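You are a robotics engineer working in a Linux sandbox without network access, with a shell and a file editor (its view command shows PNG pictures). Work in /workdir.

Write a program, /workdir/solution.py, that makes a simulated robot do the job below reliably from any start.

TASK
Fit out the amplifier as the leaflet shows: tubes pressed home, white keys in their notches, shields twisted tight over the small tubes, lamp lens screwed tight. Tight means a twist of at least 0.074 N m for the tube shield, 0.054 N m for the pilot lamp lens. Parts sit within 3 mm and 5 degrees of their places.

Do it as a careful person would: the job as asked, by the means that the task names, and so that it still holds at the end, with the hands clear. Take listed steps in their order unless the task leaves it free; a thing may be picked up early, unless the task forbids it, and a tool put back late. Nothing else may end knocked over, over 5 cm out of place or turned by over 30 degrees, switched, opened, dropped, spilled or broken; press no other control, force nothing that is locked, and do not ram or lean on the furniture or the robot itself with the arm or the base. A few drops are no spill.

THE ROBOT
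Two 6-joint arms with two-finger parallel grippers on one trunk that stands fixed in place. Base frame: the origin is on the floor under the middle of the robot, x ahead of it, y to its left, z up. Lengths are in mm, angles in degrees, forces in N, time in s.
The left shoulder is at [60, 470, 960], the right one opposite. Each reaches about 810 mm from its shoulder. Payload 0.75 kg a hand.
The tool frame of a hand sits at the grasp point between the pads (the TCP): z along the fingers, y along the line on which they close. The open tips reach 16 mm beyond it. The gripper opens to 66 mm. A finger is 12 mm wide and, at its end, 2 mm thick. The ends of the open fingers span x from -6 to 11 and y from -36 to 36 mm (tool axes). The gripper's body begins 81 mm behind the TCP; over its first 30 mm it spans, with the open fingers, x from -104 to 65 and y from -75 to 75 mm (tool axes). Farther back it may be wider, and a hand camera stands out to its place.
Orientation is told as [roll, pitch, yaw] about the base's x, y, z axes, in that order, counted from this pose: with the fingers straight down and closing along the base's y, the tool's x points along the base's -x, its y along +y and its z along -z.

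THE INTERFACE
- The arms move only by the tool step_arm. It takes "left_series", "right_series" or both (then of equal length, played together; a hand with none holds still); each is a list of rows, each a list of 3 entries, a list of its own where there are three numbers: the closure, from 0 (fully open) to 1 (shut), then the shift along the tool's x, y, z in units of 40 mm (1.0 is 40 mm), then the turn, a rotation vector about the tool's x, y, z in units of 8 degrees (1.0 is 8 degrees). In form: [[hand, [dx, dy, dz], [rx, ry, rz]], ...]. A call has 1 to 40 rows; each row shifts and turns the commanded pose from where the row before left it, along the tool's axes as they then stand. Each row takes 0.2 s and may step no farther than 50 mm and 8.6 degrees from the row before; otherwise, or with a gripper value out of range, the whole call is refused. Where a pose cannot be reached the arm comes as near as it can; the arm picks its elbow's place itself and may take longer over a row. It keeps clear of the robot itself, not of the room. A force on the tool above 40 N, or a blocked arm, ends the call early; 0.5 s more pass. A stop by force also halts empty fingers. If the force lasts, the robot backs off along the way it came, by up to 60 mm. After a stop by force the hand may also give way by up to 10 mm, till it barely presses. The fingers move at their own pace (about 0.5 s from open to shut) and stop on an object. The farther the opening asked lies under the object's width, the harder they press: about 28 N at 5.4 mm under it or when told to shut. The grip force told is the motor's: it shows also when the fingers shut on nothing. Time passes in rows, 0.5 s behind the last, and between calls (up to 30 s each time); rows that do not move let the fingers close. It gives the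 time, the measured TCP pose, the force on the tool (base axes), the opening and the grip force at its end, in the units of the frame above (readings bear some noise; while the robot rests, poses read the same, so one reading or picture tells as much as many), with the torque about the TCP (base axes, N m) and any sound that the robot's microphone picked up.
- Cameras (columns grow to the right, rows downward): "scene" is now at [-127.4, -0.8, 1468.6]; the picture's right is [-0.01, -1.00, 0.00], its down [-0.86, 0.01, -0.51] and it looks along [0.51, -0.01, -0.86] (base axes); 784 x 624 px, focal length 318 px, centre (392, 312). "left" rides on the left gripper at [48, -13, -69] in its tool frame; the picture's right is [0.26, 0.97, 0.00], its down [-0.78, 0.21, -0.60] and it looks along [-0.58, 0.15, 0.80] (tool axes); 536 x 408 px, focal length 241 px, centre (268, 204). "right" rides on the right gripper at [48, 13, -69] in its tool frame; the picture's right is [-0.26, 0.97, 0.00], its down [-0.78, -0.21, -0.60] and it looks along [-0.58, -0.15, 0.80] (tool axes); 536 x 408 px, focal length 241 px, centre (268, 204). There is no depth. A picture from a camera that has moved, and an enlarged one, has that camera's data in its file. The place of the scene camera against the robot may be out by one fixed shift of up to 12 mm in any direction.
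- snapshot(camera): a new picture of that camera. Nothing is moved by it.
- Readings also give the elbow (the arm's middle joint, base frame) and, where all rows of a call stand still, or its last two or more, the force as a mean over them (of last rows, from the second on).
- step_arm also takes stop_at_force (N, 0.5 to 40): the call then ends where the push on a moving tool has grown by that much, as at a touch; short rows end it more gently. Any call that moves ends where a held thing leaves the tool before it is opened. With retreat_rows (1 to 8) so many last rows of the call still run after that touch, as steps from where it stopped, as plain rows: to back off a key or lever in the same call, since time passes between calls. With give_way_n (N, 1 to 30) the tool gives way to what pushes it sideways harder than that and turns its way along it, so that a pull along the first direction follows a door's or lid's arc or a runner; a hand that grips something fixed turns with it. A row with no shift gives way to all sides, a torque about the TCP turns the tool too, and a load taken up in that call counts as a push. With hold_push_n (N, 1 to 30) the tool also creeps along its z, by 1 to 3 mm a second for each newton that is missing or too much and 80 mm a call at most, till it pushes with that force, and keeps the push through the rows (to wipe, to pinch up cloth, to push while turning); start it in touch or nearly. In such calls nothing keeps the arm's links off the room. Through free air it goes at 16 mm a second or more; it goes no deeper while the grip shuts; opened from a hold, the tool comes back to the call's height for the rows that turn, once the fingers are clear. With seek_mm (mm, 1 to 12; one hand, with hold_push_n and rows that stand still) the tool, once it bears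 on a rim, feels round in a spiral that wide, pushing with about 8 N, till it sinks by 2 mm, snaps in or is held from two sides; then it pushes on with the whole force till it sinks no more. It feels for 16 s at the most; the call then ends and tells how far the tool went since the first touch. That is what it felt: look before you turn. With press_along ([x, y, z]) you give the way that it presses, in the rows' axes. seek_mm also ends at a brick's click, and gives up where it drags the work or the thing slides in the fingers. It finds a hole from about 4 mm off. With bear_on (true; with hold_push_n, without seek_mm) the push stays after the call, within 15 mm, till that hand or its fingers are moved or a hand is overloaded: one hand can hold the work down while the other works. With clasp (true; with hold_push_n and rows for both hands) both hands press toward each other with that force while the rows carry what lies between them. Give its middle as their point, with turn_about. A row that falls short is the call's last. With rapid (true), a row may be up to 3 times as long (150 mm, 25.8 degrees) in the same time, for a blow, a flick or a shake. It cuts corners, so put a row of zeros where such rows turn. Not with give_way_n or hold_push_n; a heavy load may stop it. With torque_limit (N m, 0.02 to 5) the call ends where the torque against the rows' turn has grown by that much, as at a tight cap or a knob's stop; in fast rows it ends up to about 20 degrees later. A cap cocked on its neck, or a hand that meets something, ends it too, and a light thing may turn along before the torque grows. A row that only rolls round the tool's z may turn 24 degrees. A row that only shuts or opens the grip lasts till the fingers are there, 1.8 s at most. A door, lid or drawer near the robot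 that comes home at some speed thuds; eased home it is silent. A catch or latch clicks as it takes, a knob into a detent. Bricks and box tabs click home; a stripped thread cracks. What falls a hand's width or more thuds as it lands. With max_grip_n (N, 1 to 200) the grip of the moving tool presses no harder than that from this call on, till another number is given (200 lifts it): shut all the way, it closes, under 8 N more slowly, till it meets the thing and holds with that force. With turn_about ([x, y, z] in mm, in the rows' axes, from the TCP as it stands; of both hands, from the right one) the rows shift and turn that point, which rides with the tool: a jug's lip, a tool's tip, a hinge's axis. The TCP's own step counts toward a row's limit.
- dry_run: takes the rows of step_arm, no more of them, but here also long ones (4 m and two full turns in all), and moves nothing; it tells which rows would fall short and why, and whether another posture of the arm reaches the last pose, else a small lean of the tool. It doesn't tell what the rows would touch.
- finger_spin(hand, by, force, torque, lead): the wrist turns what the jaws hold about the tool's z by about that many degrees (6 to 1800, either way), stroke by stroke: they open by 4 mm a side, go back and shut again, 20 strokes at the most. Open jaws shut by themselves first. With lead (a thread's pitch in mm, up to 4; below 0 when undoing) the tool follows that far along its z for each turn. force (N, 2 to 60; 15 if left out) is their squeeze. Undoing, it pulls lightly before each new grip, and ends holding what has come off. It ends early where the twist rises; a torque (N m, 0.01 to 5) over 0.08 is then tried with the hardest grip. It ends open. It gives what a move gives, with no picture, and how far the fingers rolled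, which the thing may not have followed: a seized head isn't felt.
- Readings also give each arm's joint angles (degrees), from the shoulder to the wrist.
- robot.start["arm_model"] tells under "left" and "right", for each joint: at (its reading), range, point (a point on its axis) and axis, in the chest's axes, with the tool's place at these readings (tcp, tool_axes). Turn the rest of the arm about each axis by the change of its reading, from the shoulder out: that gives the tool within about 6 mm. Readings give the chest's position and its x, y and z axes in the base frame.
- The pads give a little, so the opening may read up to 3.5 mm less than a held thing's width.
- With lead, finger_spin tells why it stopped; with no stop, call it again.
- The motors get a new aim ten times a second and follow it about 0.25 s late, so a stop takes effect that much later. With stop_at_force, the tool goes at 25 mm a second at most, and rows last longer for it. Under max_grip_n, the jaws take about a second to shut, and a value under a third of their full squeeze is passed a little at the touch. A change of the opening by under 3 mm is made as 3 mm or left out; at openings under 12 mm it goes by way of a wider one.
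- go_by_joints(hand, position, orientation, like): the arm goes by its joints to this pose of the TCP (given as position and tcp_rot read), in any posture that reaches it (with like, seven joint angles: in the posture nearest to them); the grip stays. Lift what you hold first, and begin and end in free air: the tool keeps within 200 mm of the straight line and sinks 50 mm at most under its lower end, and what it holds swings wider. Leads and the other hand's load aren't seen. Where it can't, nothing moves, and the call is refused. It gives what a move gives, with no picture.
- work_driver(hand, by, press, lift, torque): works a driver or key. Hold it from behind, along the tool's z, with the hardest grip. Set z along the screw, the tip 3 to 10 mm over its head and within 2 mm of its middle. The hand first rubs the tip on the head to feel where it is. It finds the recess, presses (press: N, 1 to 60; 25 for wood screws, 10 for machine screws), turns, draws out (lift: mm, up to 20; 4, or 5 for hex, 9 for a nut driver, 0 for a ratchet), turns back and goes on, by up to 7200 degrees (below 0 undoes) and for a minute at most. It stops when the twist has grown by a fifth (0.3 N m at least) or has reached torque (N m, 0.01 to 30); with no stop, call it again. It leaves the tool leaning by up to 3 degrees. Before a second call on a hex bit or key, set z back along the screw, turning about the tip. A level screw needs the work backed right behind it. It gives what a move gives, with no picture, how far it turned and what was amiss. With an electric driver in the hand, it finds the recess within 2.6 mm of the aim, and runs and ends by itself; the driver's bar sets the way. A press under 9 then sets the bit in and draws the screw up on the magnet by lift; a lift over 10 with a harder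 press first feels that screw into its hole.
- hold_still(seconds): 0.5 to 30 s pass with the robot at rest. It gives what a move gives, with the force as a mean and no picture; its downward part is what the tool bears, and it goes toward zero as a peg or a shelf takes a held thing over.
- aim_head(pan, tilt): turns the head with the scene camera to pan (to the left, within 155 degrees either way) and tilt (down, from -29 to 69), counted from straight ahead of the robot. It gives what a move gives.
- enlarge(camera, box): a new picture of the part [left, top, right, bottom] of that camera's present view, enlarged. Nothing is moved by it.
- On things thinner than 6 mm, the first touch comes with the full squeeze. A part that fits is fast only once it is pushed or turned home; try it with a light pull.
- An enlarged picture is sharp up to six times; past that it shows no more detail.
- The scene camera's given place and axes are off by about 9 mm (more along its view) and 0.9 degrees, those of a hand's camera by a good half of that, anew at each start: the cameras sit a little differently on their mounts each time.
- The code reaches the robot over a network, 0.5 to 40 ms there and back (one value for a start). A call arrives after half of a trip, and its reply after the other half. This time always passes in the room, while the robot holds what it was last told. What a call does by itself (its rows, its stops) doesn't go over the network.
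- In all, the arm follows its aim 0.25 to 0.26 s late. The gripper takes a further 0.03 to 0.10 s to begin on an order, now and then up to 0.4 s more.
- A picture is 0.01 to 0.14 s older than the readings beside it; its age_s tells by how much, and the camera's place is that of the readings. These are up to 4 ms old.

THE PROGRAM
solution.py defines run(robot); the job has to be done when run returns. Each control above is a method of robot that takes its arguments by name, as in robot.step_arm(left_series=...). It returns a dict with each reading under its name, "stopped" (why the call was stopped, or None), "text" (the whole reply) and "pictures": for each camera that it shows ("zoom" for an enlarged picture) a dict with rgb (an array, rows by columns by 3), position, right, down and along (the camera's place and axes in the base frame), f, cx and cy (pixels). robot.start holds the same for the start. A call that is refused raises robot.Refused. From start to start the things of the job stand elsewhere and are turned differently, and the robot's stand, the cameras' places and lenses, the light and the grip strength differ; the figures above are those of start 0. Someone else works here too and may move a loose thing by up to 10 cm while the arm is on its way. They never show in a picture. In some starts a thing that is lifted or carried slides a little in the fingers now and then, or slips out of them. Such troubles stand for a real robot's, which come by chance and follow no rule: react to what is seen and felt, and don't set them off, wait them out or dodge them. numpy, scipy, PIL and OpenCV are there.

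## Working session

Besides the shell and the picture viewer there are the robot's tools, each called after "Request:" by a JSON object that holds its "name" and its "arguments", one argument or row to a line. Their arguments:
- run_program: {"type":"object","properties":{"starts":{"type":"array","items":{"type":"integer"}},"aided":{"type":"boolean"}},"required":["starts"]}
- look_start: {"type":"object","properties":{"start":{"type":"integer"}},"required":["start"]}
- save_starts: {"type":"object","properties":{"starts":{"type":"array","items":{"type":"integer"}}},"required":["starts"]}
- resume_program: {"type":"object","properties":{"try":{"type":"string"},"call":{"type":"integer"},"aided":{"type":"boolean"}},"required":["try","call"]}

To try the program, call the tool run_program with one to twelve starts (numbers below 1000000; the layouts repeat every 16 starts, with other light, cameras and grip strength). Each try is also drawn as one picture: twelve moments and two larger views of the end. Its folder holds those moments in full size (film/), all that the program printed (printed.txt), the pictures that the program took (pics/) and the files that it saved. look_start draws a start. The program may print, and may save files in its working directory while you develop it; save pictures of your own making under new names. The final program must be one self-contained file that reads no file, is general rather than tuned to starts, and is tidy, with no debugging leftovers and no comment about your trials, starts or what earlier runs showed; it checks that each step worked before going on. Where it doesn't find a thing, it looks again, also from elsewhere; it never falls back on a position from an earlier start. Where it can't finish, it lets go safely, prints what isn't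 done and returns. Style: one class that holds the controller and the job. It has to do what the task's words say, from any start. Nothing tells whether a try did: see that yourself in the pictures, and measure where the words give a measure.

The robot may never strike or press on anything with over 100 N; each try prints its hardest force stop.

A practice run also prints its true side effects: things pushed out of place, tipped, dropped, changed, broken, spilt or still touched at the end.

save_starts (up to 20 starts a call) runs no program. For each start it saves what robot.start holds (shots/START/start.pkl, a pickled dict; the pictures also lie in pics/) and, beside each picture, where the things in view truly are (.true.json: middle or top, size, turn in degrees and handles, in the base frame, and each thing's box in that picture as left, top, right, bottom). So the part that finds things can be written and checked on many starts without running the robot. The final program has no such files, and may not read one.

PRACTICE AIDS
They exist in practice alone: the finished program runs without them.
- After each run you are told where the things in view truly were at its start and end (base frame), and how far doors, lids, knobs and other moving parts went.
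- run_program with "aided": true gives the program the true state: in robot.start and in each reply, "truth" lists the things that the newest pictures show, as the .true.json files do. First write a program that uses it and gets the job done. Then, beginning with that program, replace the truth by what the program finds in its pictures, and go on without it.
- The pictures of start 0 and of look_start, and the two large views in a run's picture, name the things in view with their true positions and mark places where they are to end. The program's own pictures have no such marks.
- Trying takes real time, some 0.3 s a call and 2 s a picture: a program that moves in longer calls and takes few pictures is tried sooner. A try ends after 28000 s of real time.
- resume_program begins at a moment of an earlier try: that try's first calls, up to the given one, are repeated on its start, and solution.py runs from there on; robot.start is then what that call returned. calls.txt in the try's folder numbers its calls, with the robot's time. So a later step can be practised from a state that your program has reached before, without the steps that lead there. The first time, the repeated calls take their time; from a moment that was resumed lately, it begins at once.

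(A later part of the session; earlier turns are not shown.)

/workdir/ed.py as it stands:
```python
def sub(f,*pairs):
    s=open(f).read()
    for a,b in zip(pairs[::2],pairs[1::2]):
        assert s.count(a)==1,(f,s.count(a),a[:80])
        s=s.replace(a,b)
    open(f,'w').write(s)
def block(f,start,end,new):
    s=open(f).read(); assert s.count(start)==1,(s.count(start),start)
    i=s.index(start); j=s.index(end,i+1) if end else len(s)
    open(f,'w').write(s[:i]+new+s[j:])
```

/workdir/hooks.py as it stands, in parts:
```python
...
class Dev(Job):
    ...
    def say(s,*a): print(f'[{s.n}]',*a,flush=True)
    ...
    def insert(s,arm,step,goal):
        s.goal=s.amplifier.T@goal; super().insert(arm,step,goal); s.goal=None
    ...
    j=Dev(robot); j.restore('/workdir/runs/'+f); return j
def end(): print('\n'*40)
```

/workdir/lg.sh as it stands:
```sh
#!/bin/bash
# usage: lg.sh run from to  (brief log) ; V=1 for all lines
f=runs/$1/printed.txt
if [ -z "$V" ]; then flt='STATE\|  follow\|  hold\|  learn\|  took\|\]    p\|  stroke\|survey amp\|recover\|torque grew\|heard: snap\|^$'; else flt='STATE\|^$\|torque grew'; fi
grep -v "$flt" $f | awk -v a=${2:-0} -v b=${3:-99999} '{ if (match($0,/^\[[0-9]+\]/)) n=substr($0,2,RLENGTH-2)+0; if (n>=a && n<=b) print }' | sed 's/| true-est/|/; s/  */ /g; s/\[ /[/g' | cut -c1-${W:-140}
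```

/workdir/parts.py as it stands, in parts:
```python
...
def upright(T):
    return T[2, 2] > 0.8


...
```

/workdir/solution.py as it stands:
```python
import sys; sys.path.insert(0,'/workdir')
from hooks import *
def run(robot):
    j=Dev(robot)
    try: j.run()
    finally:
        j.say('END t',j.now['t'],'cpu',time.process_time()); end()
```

Request:
{"name": "run_program", "arguments": {
  "starts": [16,17,18,19,20,21,22,23],
  "aided": true
}}

```text
start 16: the program crashed; ended at 1086 s after 844 calls; force stops 0; side effects: none; picture: runs/041_start16/film.png
truly, at the start (base frame, mm): amplifier chassis middle [520.0, -65.0, 801.0], turned -90.0 degrees; power tube middle [529.0, 351.0, 793.0], turned -44.0 degrees; power tube middle [537.0, 284.0, 793.0], turned -139.0 degrees; rectifier tube middle [430.0, 400.0, 755.0], turned 128.0 degrees; small glass tube middle [427.0, 336.0, 750.0], turned 78.0 degrees; small glass tube middle [366.0, 184.0, 751.0], turned -176.0 degrees; small glass tube middle [435.0, 248.0, 750.0], turned 168.0 degrees; tube shield middle [584.0, -271.0, 757.0], turned -18.0 degrees; tube shield middle [421.0, -572.0, 754.0], turned 67.0 degrees; tube shield middle [558.0, -393.0, 763.0], turned -175.0 degrees; pilot lamp lens middle [587.0, -309.0, 749.0], turned 128.0 degrees; tube holder middle [510.0, 279.0, 749.0], turned -84.0 degrees; shield board middle [505.0, -355.0, 744.0], turned -90.0 degrees; red patch lead middle [642.0, 280.0, 748.0]
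truly, at the end (base frame, mm): amplifier chassis middle [520.0, -65.0, 801.0], turned -90.0 degrees; power tube middle [556.0, -65.0, 841.0], turned -90.0 degrees; power tube middle [556.0, -7.0, 841.0], turned -89.0 degrees; rectifier tube middle [333.0, 4.0, 778.0], turned -90.0 degrees; small glass tube middle [420.0, 338.0, 751.0], turned 168.0 degrees; small glass tube middle [480.0, 50.0, 824.0], turned 44.0 degrees; small glass tube middle [435.0, 248.0, 750.0], turned 168.0 degrees; tube shield middle [584.0, -271.0, 757.0], turned -18.0 degrees; tube shield middle [421.0, -572.0, 754.0], turned 67.0 degrees; tube shield middle [558.0, -393.0, 763.0], turned -175.0 degrees; pilot lamp lens middle [587.0, -309.0, 749.0], turned 128.0 degrees; tube holder middle [509.0, 280.0, 749.0], turned -83.0 degrees; red patch lead middle [642.0, 280.0, 748.0]; red plug middle [621.0, 386.0, 751.0], turned 0.0 degrees; grey cable mat middle [680.0, 305.0, 742.0], turned -90.0 degrees; red plug middle [661.0, 386.0, 751.0], turned 0.0 degrees
 File "<frozen runpy>", line 88, in _run_code
  File "solution.py", line 5, in run
    try: j.run()
         ~~~~~^^
  File "/workdir/job.py", line 731, in run
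    self.work(step)
    ~~~~~~~~~^^^^^^
  File "/workdir/job.py", line 718, in work
    if not self.attempt(self.fasten if step.part else self.advance, step):
           ~~~~~~~~~~~~^^^^^^^^^^^^^^^^^^^^^^^^^^^^^^^^^^^^^^^^^^^^^^^^^^
  File "/workdir/hooks.py", line 40, in attempt
    s.keep(f'{move.__name__} {getattr(a[0],"name","") if a else ""} t={s.now["t"]:.0f} cpu={time.process_time():.0f}'); return super().attempt(move,*a)
                                                                                                                               ~~~~~~~~~~~~~~~^^^^^^^^^
  File "/workdir/job.py", line 694, in attempt
    move(*arguments) if worked else self.recover()
    ~~~~^^^^^^^^^^^^
  File "/workdir/job.py", line 615, in advance
    return self.slide(slide) if slide.cost < drag.cost else self.drag(part, drag)
           ~~~~~~~~~~^^^^^^^
  File "/workdir/hooks.py", line 82, in slide
    b=s.holder_slid.copy(); s.say('slide',m.arm.side,f'cost {m.cost:.0f}',m.way); super().slide(m); s.say('slid',s.holder_slid-b)
                                                                                  ~~~~~~~~~~~~~^^^
  File "/workdir/job.py", line 518, in slide
    T = self.approach(arm, holder, inv(holder.T) @ move.start, 24)
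  File "/workdir/job.py", line 467, in approach
    self.follow_part(arm, part, 3)
    ~~~~~~~~~~~~~~~~^^^^^^^^^^^^^^
  File "/workdir/hooks.py", line 71, in follow_part
    f=FITS[n]; s.say('  follow',f'm{f.match:.2f}/{f.count:.0f}',middle(part.kind,f.T)-middle(part.kind,T),s.truth(part.kind,f.T)); s.shot('follow',overlay(f.views[0],part.kind,f.T))
                                                                                                          ~~~~~~~^^^^^^^^^^^^^^^
  File "/workdir/hooks.py", line 97, in truth
    return f"| true-est {apply(s.M,t['centre'])-middle(kind,T)} tilt {t['tilt']}/{angle_between(T[:3,2],UP):.0f}"+(f" key{wrapped(t['yaw']+90+s.dyaw-heading(T[:3,0])):.0f}" if kind.keyed and upright(T) else '')
                                                                                                                                                                                ^^^^^^^^^^
AttributeError: 'Bag' object has no attribute 'keyed'

start 17: the program crashed; ended at 339 s after 265 calls; force stops 0; side effects: none; picture: runs/041_start17/film.png
truly, at the start (base frame, mm): amplifier chassis middle [520.0, -65.0, 801.0], turned -90.0 degrees; power tube middle [532.0, 314.0, 793.0], turned -50.0 degrees; power tube middle [411.0, 273.0, 754.0], turned 166.0 degrees; rectifier tube middle [448.0, 124.0, 755.0], turned 80.0 degrees; small glass tube middle [581.0, 233.0, 750.0], turned -92.0 degrees; small glass tube middle [473.0, 245.0, 779.0], turned -90.0 degrees; small glass tube middle [473.0, 369.0, 750.0], turned -163.0 degrees; tube shield middle [463.0, -256.0, 759.0], turned 134.0 degrees; tube shield middle [495.0, -456.0, 759.0], turned -112.0 degrees; tube shield middle [322.0, -450.0, 754.0], turned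 -176.0 degrees; pilot lamp lens middle [477.0, -320.0, 758.0], turned 70.0 degrees; tube holder middle [505.0, 245.0, 749.0], turned -90.0 degrees; red patch lead middle [642.0, 280.0, 748.0]; red plug middle [621.0, 386.0, 751.0], turned 0.0 degrees; grey cable mat middle [680.0, 305.0, 742.0], turned -90.0 degrees; red plug middle [661.0, 386.0, 751.0], turned 0.0 degrees
truly, at the end (base frame, mm): amplifier chassis middle [520.0, -65.0, 801.0], turned -90.0 degrees; power tube middle [556.0, -7.0, 841.0], turned -89.0 degrees; power tube middle [411.0, 273.0, 754.0], turned 166.0 degrees; rectifier tube middle [448.0, 124.0, 755.0], turned 80.0 degrees; small glass tube middle [581.0, 233.0, 750.0], turned -92.0 degrees; small glass tube middle [472.0, 245.0, 779.0], turned -90.0 degrees; small glass tube middle [473.0, 369.0, 750.0], turned -163.0 degrees; tube shield middle [463.0, -256.0, 759.0], turned 134.0 degrees; tube shield middle [495.0, -456.0, 759.0], turned -115.0 degrees; tube shield middle [322.0, -450.0, 754.0], turned -176.0 degrees; pilot lamp lens middle [477.0, -320.0, 758.0], turned 70.0 degrees; tube holder middle [504.0, 245.0, 749.0], turned -90.0 degrees; red plug middle [621.0, 386.0, 751.0], turned 0.0 degrees; red patch lead middle [642.0, 280.0, 748.0]; grey cable mat middle [680.0, 305.0, 742.0], turned -90.0 degrees; blue patch lead middle [719.0, 280.0, 748.0]
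 File "<frozen runpy>", line 88, in _run_code
  File "solution.py", line 5, in run
    try: j.run()
         ~~~~~^^
  File "/workdir/job.py", line 731, in run
    self.work(step)
    ~~~~~~~~~^^^^^^
  File "/workdir/job.py", line 718, in work
    if not self.attempt(self.fasten if step.part else self.advance, step):
           ~~~~~~~~~~~~^^^^^^^^^^^^^^^^^^^^^^^^^^^^^^^^^^^^^^^^^^^^^^^^^^
  File "/workdir/hooks.py", line 40, in attempt
    s.keep(f'{move.__name__} {getattr(a[0],"name","") if a else ""} t={s.now["t"]:.0f} cpu={time.process_time():.0f}'); return super().attempt(move,*a)
                                                                                                                               ~~~~~~~~~~~~~~~^^^^^^^^^
  File "/workdir/job.py", line 694, in attempt
    move(*arguments) if worked else self.recover()
    ~~~~^^^^^^^^^^^^
  File "/workdir/job.py", line 615, in advance
    return self.slide(slide) if slide.cost < drag.cost else self.drag(part, drag)
           ~~~~~~~~~~^^^^^^^
  File "/workdir/hooks.py", line 82, in slide
    b=s.holder_slid.copy(); s.say('slide',m.arm.side,f'cost {m.cost:.0f}',m.way); super().slide(m); s.say('slid',s.holder_slid-b)
                                                                                  ~~~~~~~~~~~~~^^^
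  File "/workdir/job.py", line 518, in slide
    T = self.approach(arm, holder, inv(holder.T) @ move.start, 24)
  File "/workdir/job.py", line 467, in approach
    self.follow_part(arm, part, 3)
    ~~~~~~~~~~~~~~~~^^^^^^^^^^^^^^
  File "/workdir/hooks.py", line 71, in follow_part
    f=FITS[n]; s.say('  follow',f'm{f.match:.2f}/{f.count:.0f}',middle(part.kind,f.T)-middle(part.kind,T),s.truth(part.kind,f.T)); s.shot('follow',overlay(f.views[0],part.kind,f.T))
                                                                                                          ~~~~~~~^^^^^^^^^^^^^^^
  File "/workdir/hooks.py", line 97, in truth
    return f"| true-est {apply(s.M,t['centre'])-middle(kind,T)} tilt {t['tilt']}/{angle_between(T[:3,2],UP):.0f}"+(f" key{wrapped(t['yaw']+90+s.dyaw-heading(T[:3,0])):.0f}" if kind.keyed and upright(T) else '')
                                                                                                                                                                                ^^^^^^^^^^
AttributeError: 'Bag' object has no attribute 'keyed'

start 18: the program crashed; ended at 501 s after 390 calls; force stops 0; side effects: none; picture: runs/041_start18/film.png
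truly, at the start (base frame, mm): amplifier chassis middle [520.0, -15.0, 801.0], turned -90.0 degrees; power tube middle [532.0, 363.0, 793.0], turned -50.0 degrees; power tube middle [532.0, 296.0, 793.0], turned -145.0 degrees; rectifier tube middle [531.0, 224.0, 787.0], turned -65.0 degrees; small glass tube middle [447.0, 423.0, 750.0], turned 104.0 degrees; small glass tube middle [473.0, 295.0, 779.0], turned -90.0 degrees; small glass tube middle [464.0, 177.0, 750.0], turned -96.0 degrees; tube shield middle [547.0, -315.0, 762.0], turned -108.0 degrees; tube shield middle [474.0, -269.0, 763.0], turned -141.0 degrees; tube shield middle [355.0, -186.0, 754.0], turned 141.0 degrees; pilot lamp lens middle [488.0, -208.0, 749.0], turned -52.0 degrees; tube holder middle [505.0, 295.0, 749.0], turned -90.0 degrees; shield board middle [505.0, -305.0, 744.0], turned -90.0 degrees; red patch lead middle [642.0, 330.0, 748.0]; red plug middle [621.0, 436.0, 751.0], turned 0.0 degrees; grey cable mat middle [680.0, 355.0, 742.0], turned -90.0 degrees
truly, at the end (base frame, mm): amplifier chassis middle [520.0, -15.0, 801.0], turned -90.0 degrees; power tube middle [556.0, -15.0, 841.0], turned -91.0 degrees; power tube middle [556.0, 43.0, 841.0], turned -89.0 degrees; rectifier tube middle [556.0, -73.0, 835.0], turned -89.0 degrees; small glass tube middle [480.0, 30.0, 824.0], turned -105.0 degrees; small glass tube middle [480.0, 100.0, 824.0], turned -91.0 degrees; small glass tube middle [464.0, 177.0, 750.0], turned -96.0 degrees; tube shield middle [547.0, -315.0, 762.0], turned -108.0 degrees; tube shield middle [474.0, -269.0, 763.0], turned -141.0 degrees; tube shield middle [355.0, -186.0, 754.0], turned 141.0 degrees; pilot lamp lens middle [488.0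, -208.0, 749.0], turned -52.0 degrees; tube holder middle [503.0, 295.0, 749.0], turned -90.0 degrees; red patch lead middle [642.0, 330.0, 748.0]; grey cable mat middle [680.0, 355.0, 742.0], turned -90.0 degrees; blue patch lead middle [719.0, 330.0, 748.0]; amplifier leaflet middle [771.0, -11.0, 873.0], turned -96.0 degrees
 File "<frozen runpy>", line 88, in _run_code
  File "solution.py", line 5, in run
    try: j.run()
         ~~~~~^^
  File "/workdir/job.py", line 731, in run
    self.work(step)
    ~~~~~~~~~^^^^^^
  File "/workdir/job.py", line 718, in work
    if not self.attempt(self.fasten if step.part else self.advance, step):
           ~~~~~~~~~~~~^^^^^^^^^^^^^^^^^^^^^^^^^^^^^^^^^^^^^^^^^^^^^^^^^^
  File "/workdir/hooks.py", line 40, in attempt
    s.keep(f'{move.__name__} {getattr(a[0],"name","") if a else ""} t={s.now["t"]:.0f} cpu={time.process_time():.0f}'); return super().attempt(move,*a)
                                                                                                                               ~~~~~~~~~~~~~~~^^^^^^^^^
  File "/workdir/job.py", line 694, in attempt
    move(*arguments) if worked else self.recover()
    ~~~~^^^^^^^^^^^^
  File "/workdir/job.py", line 615, in advance
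    return self.slide(slide) if slide.cost < drag.cost else self.drag(part, drag)
           ~~~~~~~~~~^^^^^^^
  File "/workdir/hooks.py", line 82, in slide
    b=s.holder_slid.copy(); s.say('slide',m.arm.side,f'cost {m.cost:.0f}',m.way); super().slide(m); s.say('slid',s.holder_slid-b)
                                                                                  ~~~~~~~~~~~~~^^^
  File "/workdir/job.py", line 518, in slide
    T = self.approach(arm, holder, inv(holder.T) @ move.start, 24)
  File "/workdir/job.py", line 467, in approach
    self.follow_part(arm, part, 3)
    ~~~~~~~~~~~~~~~~^^^^^^^^^^^^^^
  File "/workdir/hooks.py", line 71, in follow_part
    f=FITS[n]; s.say('  follow',f'm{f.match:.2f}/{f.count:.0f}',middle(part.kind,f.T)-middle(part.kind,T),s.truth(part.kind,f.T)); s.shot('follow',overlay(f.views[0],part.kind,f.T))
                                                                                                          ~~~~~~~^^^^^^^^^^^^^^^
  File "/workdir/hooks.py", line 97, in truth
    return f"| true-est {apply(s.M,t['centre'])-middle(kind,T)} tilt {t['tilt']}/{angle_between(T[:3,2],UP):.0f}"+(f" key{wrapped(t['yaw']+90+s.dyaw-heading(T[:3,0])):.0f}" if kind.keyed and upright(T) else '')
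                                                                                                                                                                                ^^^^^^^^^^
AttributeError: 'Bag' object has no attribute 'keyed'

start 19: the program crashed; ended at 739 s after 555 calls; force stops 0; side effects: none; picture: runs/041_start19/film.png
truly, at the start (base frame, mm): amplifier chassis middle [570.0, 35.0, 801.0], turned -90.0 degrees; power tube middle [582.0, 414.0, 793.0], turned -50.0 degrees; power tube middle [582.0, 346.0, 793.0], turned -145.0 degrees; rectifier tube middle [582.0, 216.0, 779.0], turned 60.0 degrees; small glass tube middle [523.0, 415.0, 779.0], turned -90.0 degrees; small glass tube middle [481.0, 332.0, 750.0], turned 171.0 degrees; small glass tube middle [527.0, 227.0, 750.0], turned -89.0 degrees; tube shield middle [632.0, -193.0, 754.0], turned -18.0 degrees; tube shield middle [503.0, -210.0, 762.0], turned 103.0 degrees; tube shield middle [558.0, -245.0, 763.0], turned -115.0 degrees; pilot lamp lens middle [530.0, -348.0, 758.0], turned 141.0 degrees; shield board middle [544.0, -270.0, 744.0], turned -88.0 degrees
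truly, at the end (base frame, mm): amplifier chassis middle [570.0, 35.0, 801.0], turned -90.0 degrees; power tube middle [606.0, 35.0, 841.0], turned -89.0 degrees; power tube middle [606.0, 93.0, 841.0], turned -89.0 degrees; rectifier tube middle [606.0, -23.0, 835.0], turned -91.0 degrees; small glass tube middle [530.0, 150.0, 824.0], turned -91.0 degrees; small glass tube middle [474.0, 333.0, 751.0], turned 170.0 degrees; small glass tube middle [530.0, 80.0, 824.0], turned 165.0 degrees; tube shield middle [632.0, -193.0, 754.0], turned -18.0 degrees; tube shield middle [503.0, -210.0, 762.0], turned 103.0 degrees; tube shield middle [558.0, -245.0, 763.0], turned -115.0 degrees; pilot lamp lens middle [530.0, -348.0, 758.0], turned 141.0 degrees; tube holder middle [553.0, 346.0, 749.0], turned -90.0 degrees; red patch lead middle [692.0, 380.0, 748.0]; red plug middle [671.0, 486.0, 751.0], turned 0.0 degrees; grey cable mat middle [730.0, 405.0, 742.0], turned -90.0 degrees; red plug middle [711.0, 486.0, 751.0], turned 0.0 degrees
 File "<frozen runpy>", line 88, in _run_code
  File "solution.py", line 5, in run
    try: j.run()
         ~~~~~^^
  File "/workdir/job.py", line 731, in run
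    self.work(step)
    ~~~~~~~~~^^^^^^
  File "/workdir/job.py", line 718, in work
    if not self.attempt(self.fasten if step.part else self.advance, step):
           ~~~~~~~~~~~~^^^^^^^^^^^^^^^^^^^^^^^^^^^^^^^^^^^^^^^^^^^^^^^^^^
  File "/workdir/hooks.py", line 40, in attempt
    s.keep(f'{move.__name__} {getattr(a[0],"name","") if a else ""} t={s.now["t"]:.0f} cpu={time.process_time():.0f}'); return super().attempt(move,*a)
                                                                                                                               ~~~~~~~~~~~~~~~^^^^^^^^^
  File "/workdir/job.py", line 694, in attempt
    move(*arguments) if worked else self.recover()
    ~~~~^^^^^^^^^^^^
  File "/workdir/job.py", line 615, in advance
    return self.slide(slide) if slide.cost < drag.cost else self.drag(part, drag)
           ~~~~~~~~~~^^^^^^^
  File "/workdir/hooks.py", line 82, in slide
    b=s.holder_slid.copy(); s.say('slide',m.arm.side,f'cost {m.cost:.0f}',m.way); super().slide(m); s.say('slid',s.holder_slid-b)
                                                                                  ~~~~~~~~~~~~~^^^
  File "/workdir/job.py", line 518, in slide
    T = self.approach(arm, holder, inv(holder.T) @ move.start, 24)
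  File "/workdir/job.py", line 467, in approach
    self.follow_part(arm, part, 3)
    ~~~~~~~~~~~~~~~~^^^^^^^^^^^^^^
  File "/workdir/hooks.py", line 71, in follow_part
    f=FITS[n]; s.say('  follow',f'm{f.match:.2f}/{f.count:.0f}',middle(part.kind,f.T)-middle(part.kind,T),s.truth(part.kind,f.T)); s.shot('follow',overlay(f.views[0],part.kind,f.T))
                                                                                                          ~~~~~~~^^^^^^^^^^^^^^^
  File "/workdir/hooks.py", line 97, in truth
    return f"| true-est {apply(s.M,t['centre'])-middle(kind,T)} tilt {t['tilt']}/{angle_between(T[:3,2],UP):.0f}"+(f" key{wrapped(t['yaw']+90+s.dyaw-heading(T[:3,0])):.0f}" if kind.keyed and upright(T) else '')
                                                                                                                                                                                ^^^^^^^^^^
AttributeError: 'Bag' object has no attribute 'keyed'

start 20: the program crashed; ended at 435 s after 341 calls; force stops 0; side effects: none; picture: runs/041_start20/film.png
truly, at the start (base frame, mm): amplifier chassis middle [578.0, 38.0, 801.0], turned -91.0 degrees; power tube middle [581.0, 414.0, 793.0], turned -50.0 degrees; power tube middle [582.0, 347.0, 793.0], turned -145.0 degrees; rectifier tube middle [581.0, 274.0, 787.0], turned -65.0 degrees; small glass tube middle [482.0, 372.0, 750.0], turned 96.0 degrees; small glass tube middle [484.0, 464.0, 750.0], turned 66.0 degrees; small glass tube middle [480.0, 268.0, 750.0], turned -173.0 degrees; tube shield middle [423.0, -424.0, 754.0], turned 35.0 degrees; tube shield middle [505.0, -285.0, 762.0], turned -72.0 degrees; tube shield middle [593.0, -203.0, 763.0], turned 2.0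 degrees; pilot lamp lens middle [517.0, -182.0, 758.0], turned 158.0 degrees; shield board middle [552.0, -255.0, 744.0], turned -88.0 degrees
truly, at the end (base frame, mm): amplifier chassis middle [578.0, 38.0, 801.0], turned -91.0 degrees; power tube middle [614.0, 37.0, 841.0], turned -91.0 degrees; power tube middle [615.0, 95.0, 841.0], turned -91.0 degrees; rectifier tube middle [613.0, -21.0, 835.0], turned -91.0 degrees; small glass tube middle [475.0, 371.0, 751.0], turned -174.0 degrees; small glass tube middle [540.0, 153.0, 824.0], turned -171.0 degrees; small glass tube middle [480.0, 268.0, 750.0], turned -173.0 degrees; tube shield middle [423.0, -424.0, 754.0], turned 35.0 degrees; tube shield middle [505.0, -285.0, 762.0], turned -72.0 degrees; tube shield middle [593.0, -203.0, 763.0], turned 2.0 degrees; pilot lamp lens middle [517.0, -182.0, 758.0], turned 158.0 degrees; tube holder middle [553.0, 345.0, 749.0], turned -90.0 degrees; red patch lead middle [692.0, 380.0, 748.0]; red plug middle [671.0, 486.0, 751.0], turned 0.0 degrees; grey cable mat middle [730.0, 405.0, 742.0], turned -90.0 degrees; red plug middle [711.0, 486.0, 751.0], turned 0.0 degrees
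 File "<frozen runpy>", line 88, in _run_code
  File "solution.py", line 5, in run
    try: j.run()
         ~~~~~^^
  File "/workdir/job.py", line 731, in run
    self.work(step)
    ~~~~~~~~~^^^^^^
  File "/workdir/job.py", line 718, in work
    if not self.attempt(self.fasten if step.part else self.advance, step):
           ~~~~~~~~~~~~^^^^^^^^^^^^^^^^^^^^^^^^^^^^^^^^^^^^^^^^^^^^^^^^^^
  File "/workdir/hooks.py", line 40, in attempt
    s.keep(f'{move.__name__} {getattr(a[0],"name","") if a else ""} t={s.now["t"]:.0f} cpu={time.process_time():.0f}'); return super().attempt(move,*a)
                                                                                                                               ~~~~~~~~~~~~~~~^^^^^^^^^
  File "/workdir/job.py", line 694, in attempt
    move(*arguments) if worked else self.recover()
    ~~~~^^^^^^^^^^^^
  File "/workdir/job.py", line 615, in advance
    return self.slide(slide) if slide.cost < drag.cost else self.drag(part, drag)
           ~~~~~~~~~~^^^^^^^
  File "/workdir/hooks.py", line 82, in slide
    b=s.holder_slid.copy(); s.say('slide',m.arm.side,f'cost {m.cost:.0f}',m.way); super().slide(m); s.say('slid',s.holder_slid-b)
                                                                                  ~~~~~~~~~~~~~^^^
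  File "/workdir/job.py", line 518, in slide
    T = self.approach(arm, holder, inv(holder.T) @ move.start, 24)
  File "/workdir/job.py", line 467, in approach
    self.follow_part(arm, part, 3)
    ~~~~~~~~~~~~~~~~^^^^^^^^^^^^^^
  File "/workdir/hooks.py", line 71, in follow_part
    f=FITS[n]; s.say('  follow',f'm{f.match:.2f}/{f.count:.0f}',middle(part.kind,f.T)-middle(part.kind,T),s.truth(part.kind,f.T)); s.shot('follow',overlay(f.views[0],part.kind,f.T))
                                                                                                          ~~~~~~~^^^^^^^^^^^^^^^
  File "/workdir/hooks.py", line 97, in truth
    return f"| true-est {apply(s.M,t['centre'])-middle(kind,T)} tilt {t['tilt']}/{angle_between(T[:3,2],UP):.0f}"+(f" key{wrapped(t['yaw']+90+s.dyaw-heading(T[:3,0])):.0f}" if kind.keyed and upright(T) else '')
                                                                                                                                                                                ^^^^^^^^^^
AttributeError: 'Bag' object has no attribute 'keyed'

start 21: the program ran to its end; ended at 1379 s after 963 calls; force stops 0; side effects: none; picture: runs/041_start21/film.png
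truly, at the start (base frame, mm): amplifier chassis middle [570.0, 85.0, 801.0], turned -90.0 degrees; power tube middle [575.0, 459.0, 793.0], turned -50.0 degrees; power tube middle [575.0, 392.0, 793.0], turned -145.0 degrees; rectifier tube middle [574.0, 320.0, 787.0], turned -65.0 degrees; small glass tube middle [440.0, 505.0, 751.0], turned -33.0 degrees; small glass tube middle [466.0, 436.0, 750.0], turned 135.0 degrees; small glass tube middle [516.0, 321.0, 779.0], turned -90.0 degrees; tube shield middle [502.0, -131.0, 763.0], turned -100.0 degrees; tube shield middle [579.0, -100.0, 754.0], turned 84.0 degrees; tube shield middle [520.0, -280.0, 763.0], turned 70.0 degrees; pilot lamp lens middle [618.0, -299.0, 749.0], turned -34.0 degrees; tube holder middle [549.0, 391.0, 749.0], turned -90.0 degrees; red patch lead middle [692.0, 430.0, 748.0]; shield board middle [555.0, -205.0, 744.0], turned -90.0 degrees; red plug middle [671.0, 536.0, 751.0], turned 0.0 degrees; grey cable mat middle [730.0, 455.0, 742.0], turned -90.0 degrees
truly, at the end (base frame, mm): amplifier chassis middle [570.0, 85.0, 801.0], turned -90.0 degrees; power tube middle [606.0, 85.0, 841.0], turned -91.0 degrees; power tube middle [606.0, 143.0, 841.0], turned -90.0 degrees; rectifier tube middle [606.0, 27.0, 835.0], turned -89.0 degrees; tube shield middle [530.0, 130.0, 827.0], turned 109.0 degrees; tube shield middle [530.0, 60.0, 827.0], turned -48.0 degrees; tube shield middle [530.0, 200.0, 827.0], turned 125.0 degrees; pilot lamp lens middle [530.0, -25.0, 808.0], turned 49.0 degrees
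.08, 0.04, 0.03] w17.4 g27.7
[832]    stroke [0.5 0.2 3.8] -90 F[-3.6 -6.8 -0.1] M[0.17, -0.2, 0.11] w17.2 g26.7
[837]    stroke [-0.   0.5  0.7] -90 F[3.5 2.  0.1] M[-0.04, -0.06, 0.09] w16.9 g26.8
[843]    stroke [ 0.1 -0.5  0.4] -90 F[4.  3.2 0. ] M[-0.2, 0.03, -0.09] w16.9 g22.9
[853]   stop: step_arm stopped in row 5 (right hand): the torque grew by the amount asked; the commanded pose is now the measured one
[853]    stroke [-0.1 -5.5 -5.4] -15 F[-3.4 -1.3  0.4] M[0.03, -0.09, -0.09] w16.8 g21.9
[868]    stroke [ 0.2 -1.7 -4.1] -90 F[-2.8 -2.8 -1.9] M[-0.01, -0.13, 0.0] w16.8 g28.8
[875]    stroke [0.2 0.2 0.3] -90 F[-4.1 -5.7 -0.8] M[0.04, -0.19, 0.06] w16.8 g27.3
[882]    stroke [-0.1 -0.7 -1.3] -90 F[-1.6  1.5  6.7] M[-0.12, 0.34, -0.17] w16.8 g28.2
[886]    stroke [ 0.  -0.2 -1.2] -90 F[5.1 9.1 2.3] M[-0.19, 0.25, -0.07] w16.9 g22.5
[895]    stroke [0.3 0.5 0.3] -90 F[-0.1  0.9  0.1] M[0.05, -0.07, 0.06] w16.8 g27.7
[899]   stop: step_arm stopped in row 16 (right hand): the torque grew by the amount asked; the commanded pose is now the measured on
[899]    stroke [ 0.2 -0.   0.6] -70 F[3.2 4.4 5.1] M[-0.13, 0.11, -0.06] w16.9 g28.8
[915]   stop: step_arm stopped in row 6 (right hand): the torque grew by the amount asked; the commanded pose is now the measured one
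[915]    stroke [-0.3 -1.2 -3.5] -19 F[-2.6  0.1 -1.4] M[0.13, -0.09, -0.16] w16.9 g21.7
[916]   turned 1096 True
[918] STATE review left power tube t=1330 cpu=152
[926] height left power tube 1.3 m0.36/195 | true-est [-2.1 -0.  -0.6] tilt 0/0 key0
[926] STATE review right power tube t=1340 cpu=153
[933] height right power tube -0.4 m0.48/195 | true-est [-2.7 -0.   1.1] tilt 0/0 key-1
[933] STATE review rectifier tube t=1346 cpu=154
[937] height rectifier tube 2.2 m0.48/202 | true-est [-1.8 -0.1 -1.5] tilt 0/1 key1
[937] STATE review tube shield 1 t=1350 cpu=154
[944] height tube shield 1 -1.4 m0.62/153 | true-est [-0.   0.3  1.3] tilt 0/1
[944] STATE review tube shield 2 t=1357 cpu=155
[948] height tube shield 2 -0.8 m0.67/155 | true-est [-0.2  0.3  0.7] tilt 0/1
[948] STATE review tube shield 3 t=1360 cpu=156
[952] height tube shield 3 -0.5 m0.63/155 | true-est [-0.1  0.2  0.5] tilt 0/1
[952] STATE review pilot lamp lens t=1364 cpu=157
[960] height pilot lamp lens -0.6 m0.51/129 | true-est [-0.4 -0.3  0.9] tilt 0/0
[960] STATE park  t=1374 cpu=157
[960] STATE park  t=1374 cpu=157
The amplifier is fitted out.
[963] END t 1379.2 cpu 157.565543004

start 22: the program crashed; ended at 749 s after 546 calls; force stops 0; side effects: none; picture: runs/041_start22/film.png
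truly, at the start (base frame, mm): amplifier chassis middle [570.0, -65.0, 801.0], turned -90.0 degrees; power tube middle [582.0, 313.0, 793.0], turned -50.0 degrees; power tube middle [582.0, 246.0, 793.0], turned -145.0 degrees; rectifier tube middle [561.0, 116.0, 755.0], turned -96.0 degrees; small glass tube middle [475.0, 224.0, 750.0], turned 158.0 degrees; small glass tube middle [633.0, 145.0, 750.0], turned -111.0 degrees; small glass tube middle [478.0, 172.0, 750.0], turned -100.0 degrees; tube shield middle [537.0, -418.0, 763.0], turned 65.0 degrees; tube shield middle [509.0, -258.0, 760.0], turned 40.0 degrees; tube shield middle [626.0, -391.0, 761.0], turned -101.0 degrees; pilot lamp lens middle [538.0, -384.0, 758.0], turned -173.0 degrees; shield board middle [555.0, -355.0, 744.0], turned -90.0 degrees
truly, at the end (base frame, mm): amplifier chassis middle [570.0, -65.0, 801.0], turned -90.0 degrees; power tube middle [606.0, -7.0, 841.0], turned -91.0 degrees; power tube middle [606.0, -65.0, 841.0], turned -90.0 degrees; rectifier tube middle [606.0, -123.0, 835.0], turned -86.0 degrees; small glass tube middle [475.0, 224.0, 750.0], turned 158.0 degrees; small glass tube middle [633.0, 145.0, 750.0], turned -111.0 degrees; small glass tube middle [478.0, 172.0, 750.0], turned -100.0 degrees; tube shield middle [537.0, -418.0, 763.0], turned 65.0 degrees; tube shield middle [509.0, -258.0, 760.0], turned 40.0 degrees; tube shield middle [626.0, -391.0, 761.0], turned -101.0 degrees; pilot lamp lens middle [538.0, -384.0, 758.0], turned -173.0 degrees; tube holder middle [554.0, 245.0, 749.0], turned -90.0 degrees; red plug middle [671.0, 386.0, 751.0], turned 0.0 degrees; red patch lead middle [692.0, 280.0, 748.0]; grey cable mat middle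 [730.0, 305.0, 742.0], turned -90.0 degrees; blue patch lead middle [769.0, 280.0, 748.0]
 File "<frozen runpy>", line 88, in _run_code
  File "solution.py", line 5, in run
    try: j.run()
         ~~~~~^^
  File "/workdir/job.py", line 731, in run
    self.work(step)
    ~~~~~~~~~^^^^^^
  File "/workdir/job.py", line 718, in work
    if not self.attempt(self.fasten if step.part else self.advance, step):
           ~~~~~~~~~~~~^^^^^^^^^^^^^^^^^^^^^^^^^^^^^^^^^^^^^^^^^^^^^^^^^^
  File "/workdir/hooks.py", line 40, in attempt
    s.keep(f'{move.__name__} {getattr(a[0],"name","") if a else ""} t={s.now["t"]:.0f} cpu={time.process_time():.0f}'); return super().attempt(move,*a)
                                                                                                                               ~~~~~~~~~~~~~~~^^^^^^^^^
  File "/workdir/job.py", line 694, in attempt
    move(*arguments) if worked else self.recover()
    ~~~~^^^^^^^^^^^^
  File "/workdir/job.py", line 615, in advance
    return self.slide(slide) if slide.cost < drag.cost else self.drag(part, drag)
           ~~~~~~~~~~^^^^^^^
  File "/workdir/hooks.py", line 82, in slide
    b=s.holder_slid.copy(); s.say('slide',m.arm.side,f'cost {m.cost:.0f}',m.way); super().slide(m); s.say('slid',s.holder_slid-b)
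                                                                                  ~~~~~~~~~~~~~^^^
  File "/workdir/job.py", line 518, in slide
    T = self.approach(arm, holder, inv(holder.T) @ move.start, 24)
  File "/workdir/job.py", line 467, in approach
    self.follow_part(arm, part, 3)
    ~~~~~~~~~~~~~~~~^^^^^^^^^^^^^^
  File "/workdir/hooks.py", line 71, in follow_part
    f=FITS[n]; s.say('  follow',f'm{f.match:.2f}/{f.count:.0f}',middle(part.kind,f.T)-middle(part.kind,T),s.truth(part.kind,f.T)); s.shot('follow',overlay(f.views[0],part.kind,f.T))
                                                                                                          ~~~~~~~^^^^^^^^^^^^^^^
  File "/workdir/hooks.py", line 97, in truth
    return f"| true-est {apply(s.M,t['centre'])-middle(kind,T)} tilt {t['tilt']}/{angle_between(T[:3,2],UP):.0f}"+(f" key{wrapped(t['yaw']+90+s.dyaw-heading(T[:3,0])):.0f}" if kind.keyed and upright(T) else '')
                                                                                                                                                                                ^^^^^^^^^^
AttributeError: 'Bag' object has no attribute 'keyed'

start 23: the program crashed; ended at 468 s after 356 calls; force stops 0; side effects: none; picture: runs/041_start23/film.png
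truly, at the start (base frame, mm): amplifier chassis middle [570.0, -65.0, 801.0], turned -90.0 degrees; power tube middle [582.0, 313.0, 793.0], turned -50.0 degrees; power tube middle [582.0, 246.0, 793.0], turned -145.0 degrees; rectifier tube middle [637.0, 171.0, 755.0], turned -17.0 degrees; small glass tube middle [523.0, 315.0, 779.0], turned -90.0 degrees; small glass tube middle [482.0, 335.0, 750.0], turned -9.0 degrees; small glass tube middle [473.0, 200.0, 750.0], turned 146.0 degrees; tube shield middle [480.0, -265.0, 753.0], turned 164.0 degrees; tube shield middle [512.0, -346.0, 763.0], turned 59.0 degrees; tube shield middle [622.0, -310.0, 761.0], turned -70.0 degrees; pilot lamp lens middle [536.0, -396.0, 758.0], turned -149.0 degrees
truly, at the end (base frame, mm): amplifier chassis middle [570.0, -65.0, 801.0], turned -90.0 degrees; power tube middle [606.0, -7.0, 841.0], turned -91.0 degrees; power tube middle [606.0, -65.0, 841.0], turned -89.0 degrees; rectifier tube middle [637.0, 171.0, 755.0], turned -17.0 degrees; small glass tube middle [522.0, 315.0, 779.0], turned -90.0 degrees; small glass tube middle [482.0, 335.0, 750.0], turned -8.0 degrees; small glass tube middle [473.0, 200.0, 750.0], turned 146.0 degrees; tube shield middle [480.0, -265.0, 753.0], turned 164.0 degrees; tube shield middle [512.0, -346.0, 763.0], turned 59.0 degrees; tube shield middle [622.0, -310.0, 761.0], turned -70.0 degrees; pilot lamp lens middle [536.0, -396.0, 758.0], turned -149.0 degrees; tube holder middle [554.0, 245.0, 749.0], turned -90.0 degrees; red patch lead middle [692.0, 280.0, 748.0]; grey cable mat middle [730.0, 305.0, 742.0], turned -90.0 degrees; red plug middle [671.0, 386.0, 751.0], turned 0.0 degrees; red plug middle [711.0, 386.0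, 751.0], turned 0.0 degrees
 File "<frozen runpy>", line 88, in _run_code
  File "solution.py", line 5, in run
    try: j.run()
         ~~~~~^^
  File "/workdir/job.py", line 731, in run
    self.work(step)
    ~~~~~~~~~^^^^^^
  File "/workdir/job.py", line 718, in work
    if not self.attempt(self.fasten if step.part else self.advance, step):
           ~~~~~~~~~~~~^^^^^^^^^^^^^^^^^^^^^^^^^^^^^^^^^^^^^^^^^^^^^^^^^^
  File "/workdir/hooks.py", line 40, in attempt
    s.keep(f'{move.__name__} {getattr(a[0],"name","") if a else ""} t={s.now["t"]:.0f} cpu={time.process_time():.0f}'); return super().attempt(move,*a)
                                                                                                                               ~~~~~~~~~~~~~~~^^^^^^^^^
  File "/workdir/job.py", line 694, in attempt
    move(*arguments) if worked else self.recover()
    ~~~~^^^^^^^^^^^^
  File "/workdir/job.py", line 615, in advance
    return self.slide(slide) if slide.cost < drag.cost else self.drag(part, drag)
           ~~~~~~~~~~^^^^^^^
  File "/workdir/hooks.py", line 82, in slide
    b=s.holder_slid.copy(); s.say('slide',m.arm.side,f'cost {m.cost:.0f}',m.way); super().slide(m); s.say('slid',s.holder_slid-b)
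                                                                                  ~~~~~~~~~~~~~^^^
  File "/workdir/job.py", line 518, in slide
    T = self.approach(arm, holder, inv(holder.T) @ move.start, 24)
  File "/workdir/job.py", line 467, in approach
    self.follow_part(arm, part, 3)
    ~~~~~~~~~~~~~~~~^^^^^^^^^^^^^^
  File "/workdir/hooks.py", line 71, in follow_part
    f=FITS[n]; s.say('  follow',f'm{f.match:.2f}/{f.count:.0f}',middle(part.kind,f.T)-middle(part.kind,T),s.truth(part.kind,f.T)); s.shot('follow',overlay(f.views[0],part.kind,f.T))
                                                                                                          ~~~~~~~^^^^^^^^^^^^^^^
  File "/workdir/hooks.py", line 97, in truth
    return f"| true-est {apply(s.M,t['centre'])-middle(kind,T)} tilt {t['tilt']}/{angle_between(T[:3,2],UP):.0f}"+(f" key{wrapped(t['yaw']+90+s.dyaw-heading(T[:3,0])):.0f}" if kind.keyed and upright(T) else '')
                                                                                                                                                                                ^^^^^^^^^^
AttributeError: 'Bag' object has no attribute 'keyed'
```

```bash
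cd /workdir; python3 - <<'E'
from ed import *
sub('hooks.py',"if kind.keyed and upright(T) else '')\n    M=None","if getattr(kind,'keyed',0) and upright(T) else '')\n    M=None",
"def end(): print('\\n'*40)","""def end(): print('.'+' '*1500)
def guarded(j,f):
    import traceback
    try: f()
    except Abort: j.say('ABORT')
    except Exception: j.say('CRASH',traceback.format_exc()[-900:])
    j.say('END t',j.now['t'],'cpu',round(time.process_time()),'troubles',j.troubles,[s.name for s in j.steps if not(s.part and s.fast)]); end()""")
E
cat > stub.py <<'E'
import sys; sys.path.insert(0,'/workdir')
from hooks import *
def run(robot):
    j=Dev(robot); guarded(j,j.run)
E
cp stub.py solution.py; ./lg.sh 041_start16 | grep -v '^ \|Traceback\|Error' | cut -c1-150
```

```text
[82] inspect [417. -577. 754.] 2 shield m79 l39 [419. -579. 755.] tilt90 | [-1.8 1.8 -0.5] tilt 90/90
[98] inspect [425. 394. 756.] 2 rectifier m106 l223 [426. 393. 755.] tilt92 | [-1.6 1.6 0.3] tilt 92/92
[113] inspect [553. -397. 764.] 2 shield m64 l39 [555. -398. 763.] tilt90 | [-0.8 -0. -0.3] tilt 90/90
[130] inspect [360. 179. 751.] 2 small tube m72 l51 [361. 179. 750.] tilt90 | [0. -0.3 0.8] tilt 90/90
[142] inspect [523. 346. 793.] 2 power tube m74 linf [526. 346. 791.] tilt0 key -133 True | [-2. -0.5 1.5] tilt 0/0 key-1
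[167] inspect [582. -275. 754.] 3 shield m72 l29 [580. -276. 757.] tilt98 | [-0.7 -0.2 -0.2] tilt 97/98
[181] inspect [532. 277. 793.] 2 power tube m81 linf [533. 277. 791.] tilt0 key 131 True | [-1.5 2.2 2. ] tilt 0/0 key-0
[192] inspect [429. 242. 751.] 2 small tube m65 l50 [431. 243. 749.] tilt89 | [-1. 0.1 1.1] tilt 90/89
[203] inspect [421. 331. 751.] 2 small tube m58 l43 [422. 331. 749.] tilt89 | [-0.5 0.1 1. ] tilt 90/89
[227] inspect [583. -314. 750.] 3 lens m17 linf [582. -315. 749.] tilt11 REJECT 
[270] inspect [553. -71. 804.] 2 power tube m12 linf [496. -109. 837.] tilt34 REJECT 
[325] inspect [552. -11. 805.] 2 lens m21 l8 [553. -12. 806.] tilt107 REJECT 
[405] take power tube left cost 3/3 depth2 beta40 camv slack14 -> seat
[435] take power tube left cost 2/8 depth9 beta60 camv slack14 -> seat
[469] take rectifier left cost 2/14 depth4 beta50 camv slack14 -> stand
[530] inspect [331. -1. 777.] 5 rectifier m69 linf [329. -2. 778.] tilt0 key 63 False | [1.6 2.3 -0.2] tilt 0/0 key1
[530] take rectifier left cost 0/12 depth0 beta10 camv slack14 -> stand
[574] inspect [331. -1. 777.] 2 power tube m65 linf [329. -1. 772.] tilt0 key -180 True | [221.9 -10.6 68.8] tilt 0/0 key1
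[586] inspect [331. -1. 777.] 2 rectifier m-5 linf [314. -14. 776.] tilt27 REJECT 
[604] inspect [594. 379. 758.] 2 shield m14 l11 [623. 410. 743.] tilt94 REJECT 
Trouble: no rectifier is in sight
[812] take small tube left cost 2/2 depth7 beta50 camv slack14 -> seat
[839] slide left cost 10 [19.1 -11. 0. ]
[844] END t 1085.8 cpu 237.002540169
```

```bash
cd /workdir; cat m.py; ./py m.py 1 1600 'runs/041_start16/o0227_inspect.jpg' 'runs/041_start16/o0530_inspect.jpg' 'runs/041_start16/o0574_inspect.jpg'; ls runs/041_start16 | wc -l
```

```text
import sys,cv2,glob,numpy as np
# usage: m.py cols width patterns...
cols,w=int(sys.argv[1]),int(sys.argv[2]); fs=[f for p in sys.argv[3:] for f in sorted(glob.glob(p))]
ims=[]
for f in fs:
    im=cv2.imread(f); im=cv2.resize(im,(w,int(im.shape[0]*w/im.shape[1])),interpolation=cv2.INTER_AREA); cv2.putText(im,f.split('/')[-1][:14],(3,14),0,.45,(0,255,255),1); ims.append(im)
h=max(i.shape[0] for i in ims); ims=[np.pad(i,((0,h-i.shape[0]),(0,0),(0,0))) for i in ims]; ims+=[ims[0]*0]*(-len(ims)%cols)
cv2.imwrite('/workdir/tmp/m.png',np.vstack([np.hstack(ims[i:i+cols]) for i in range(0,len(ims),cols)]))
84
```

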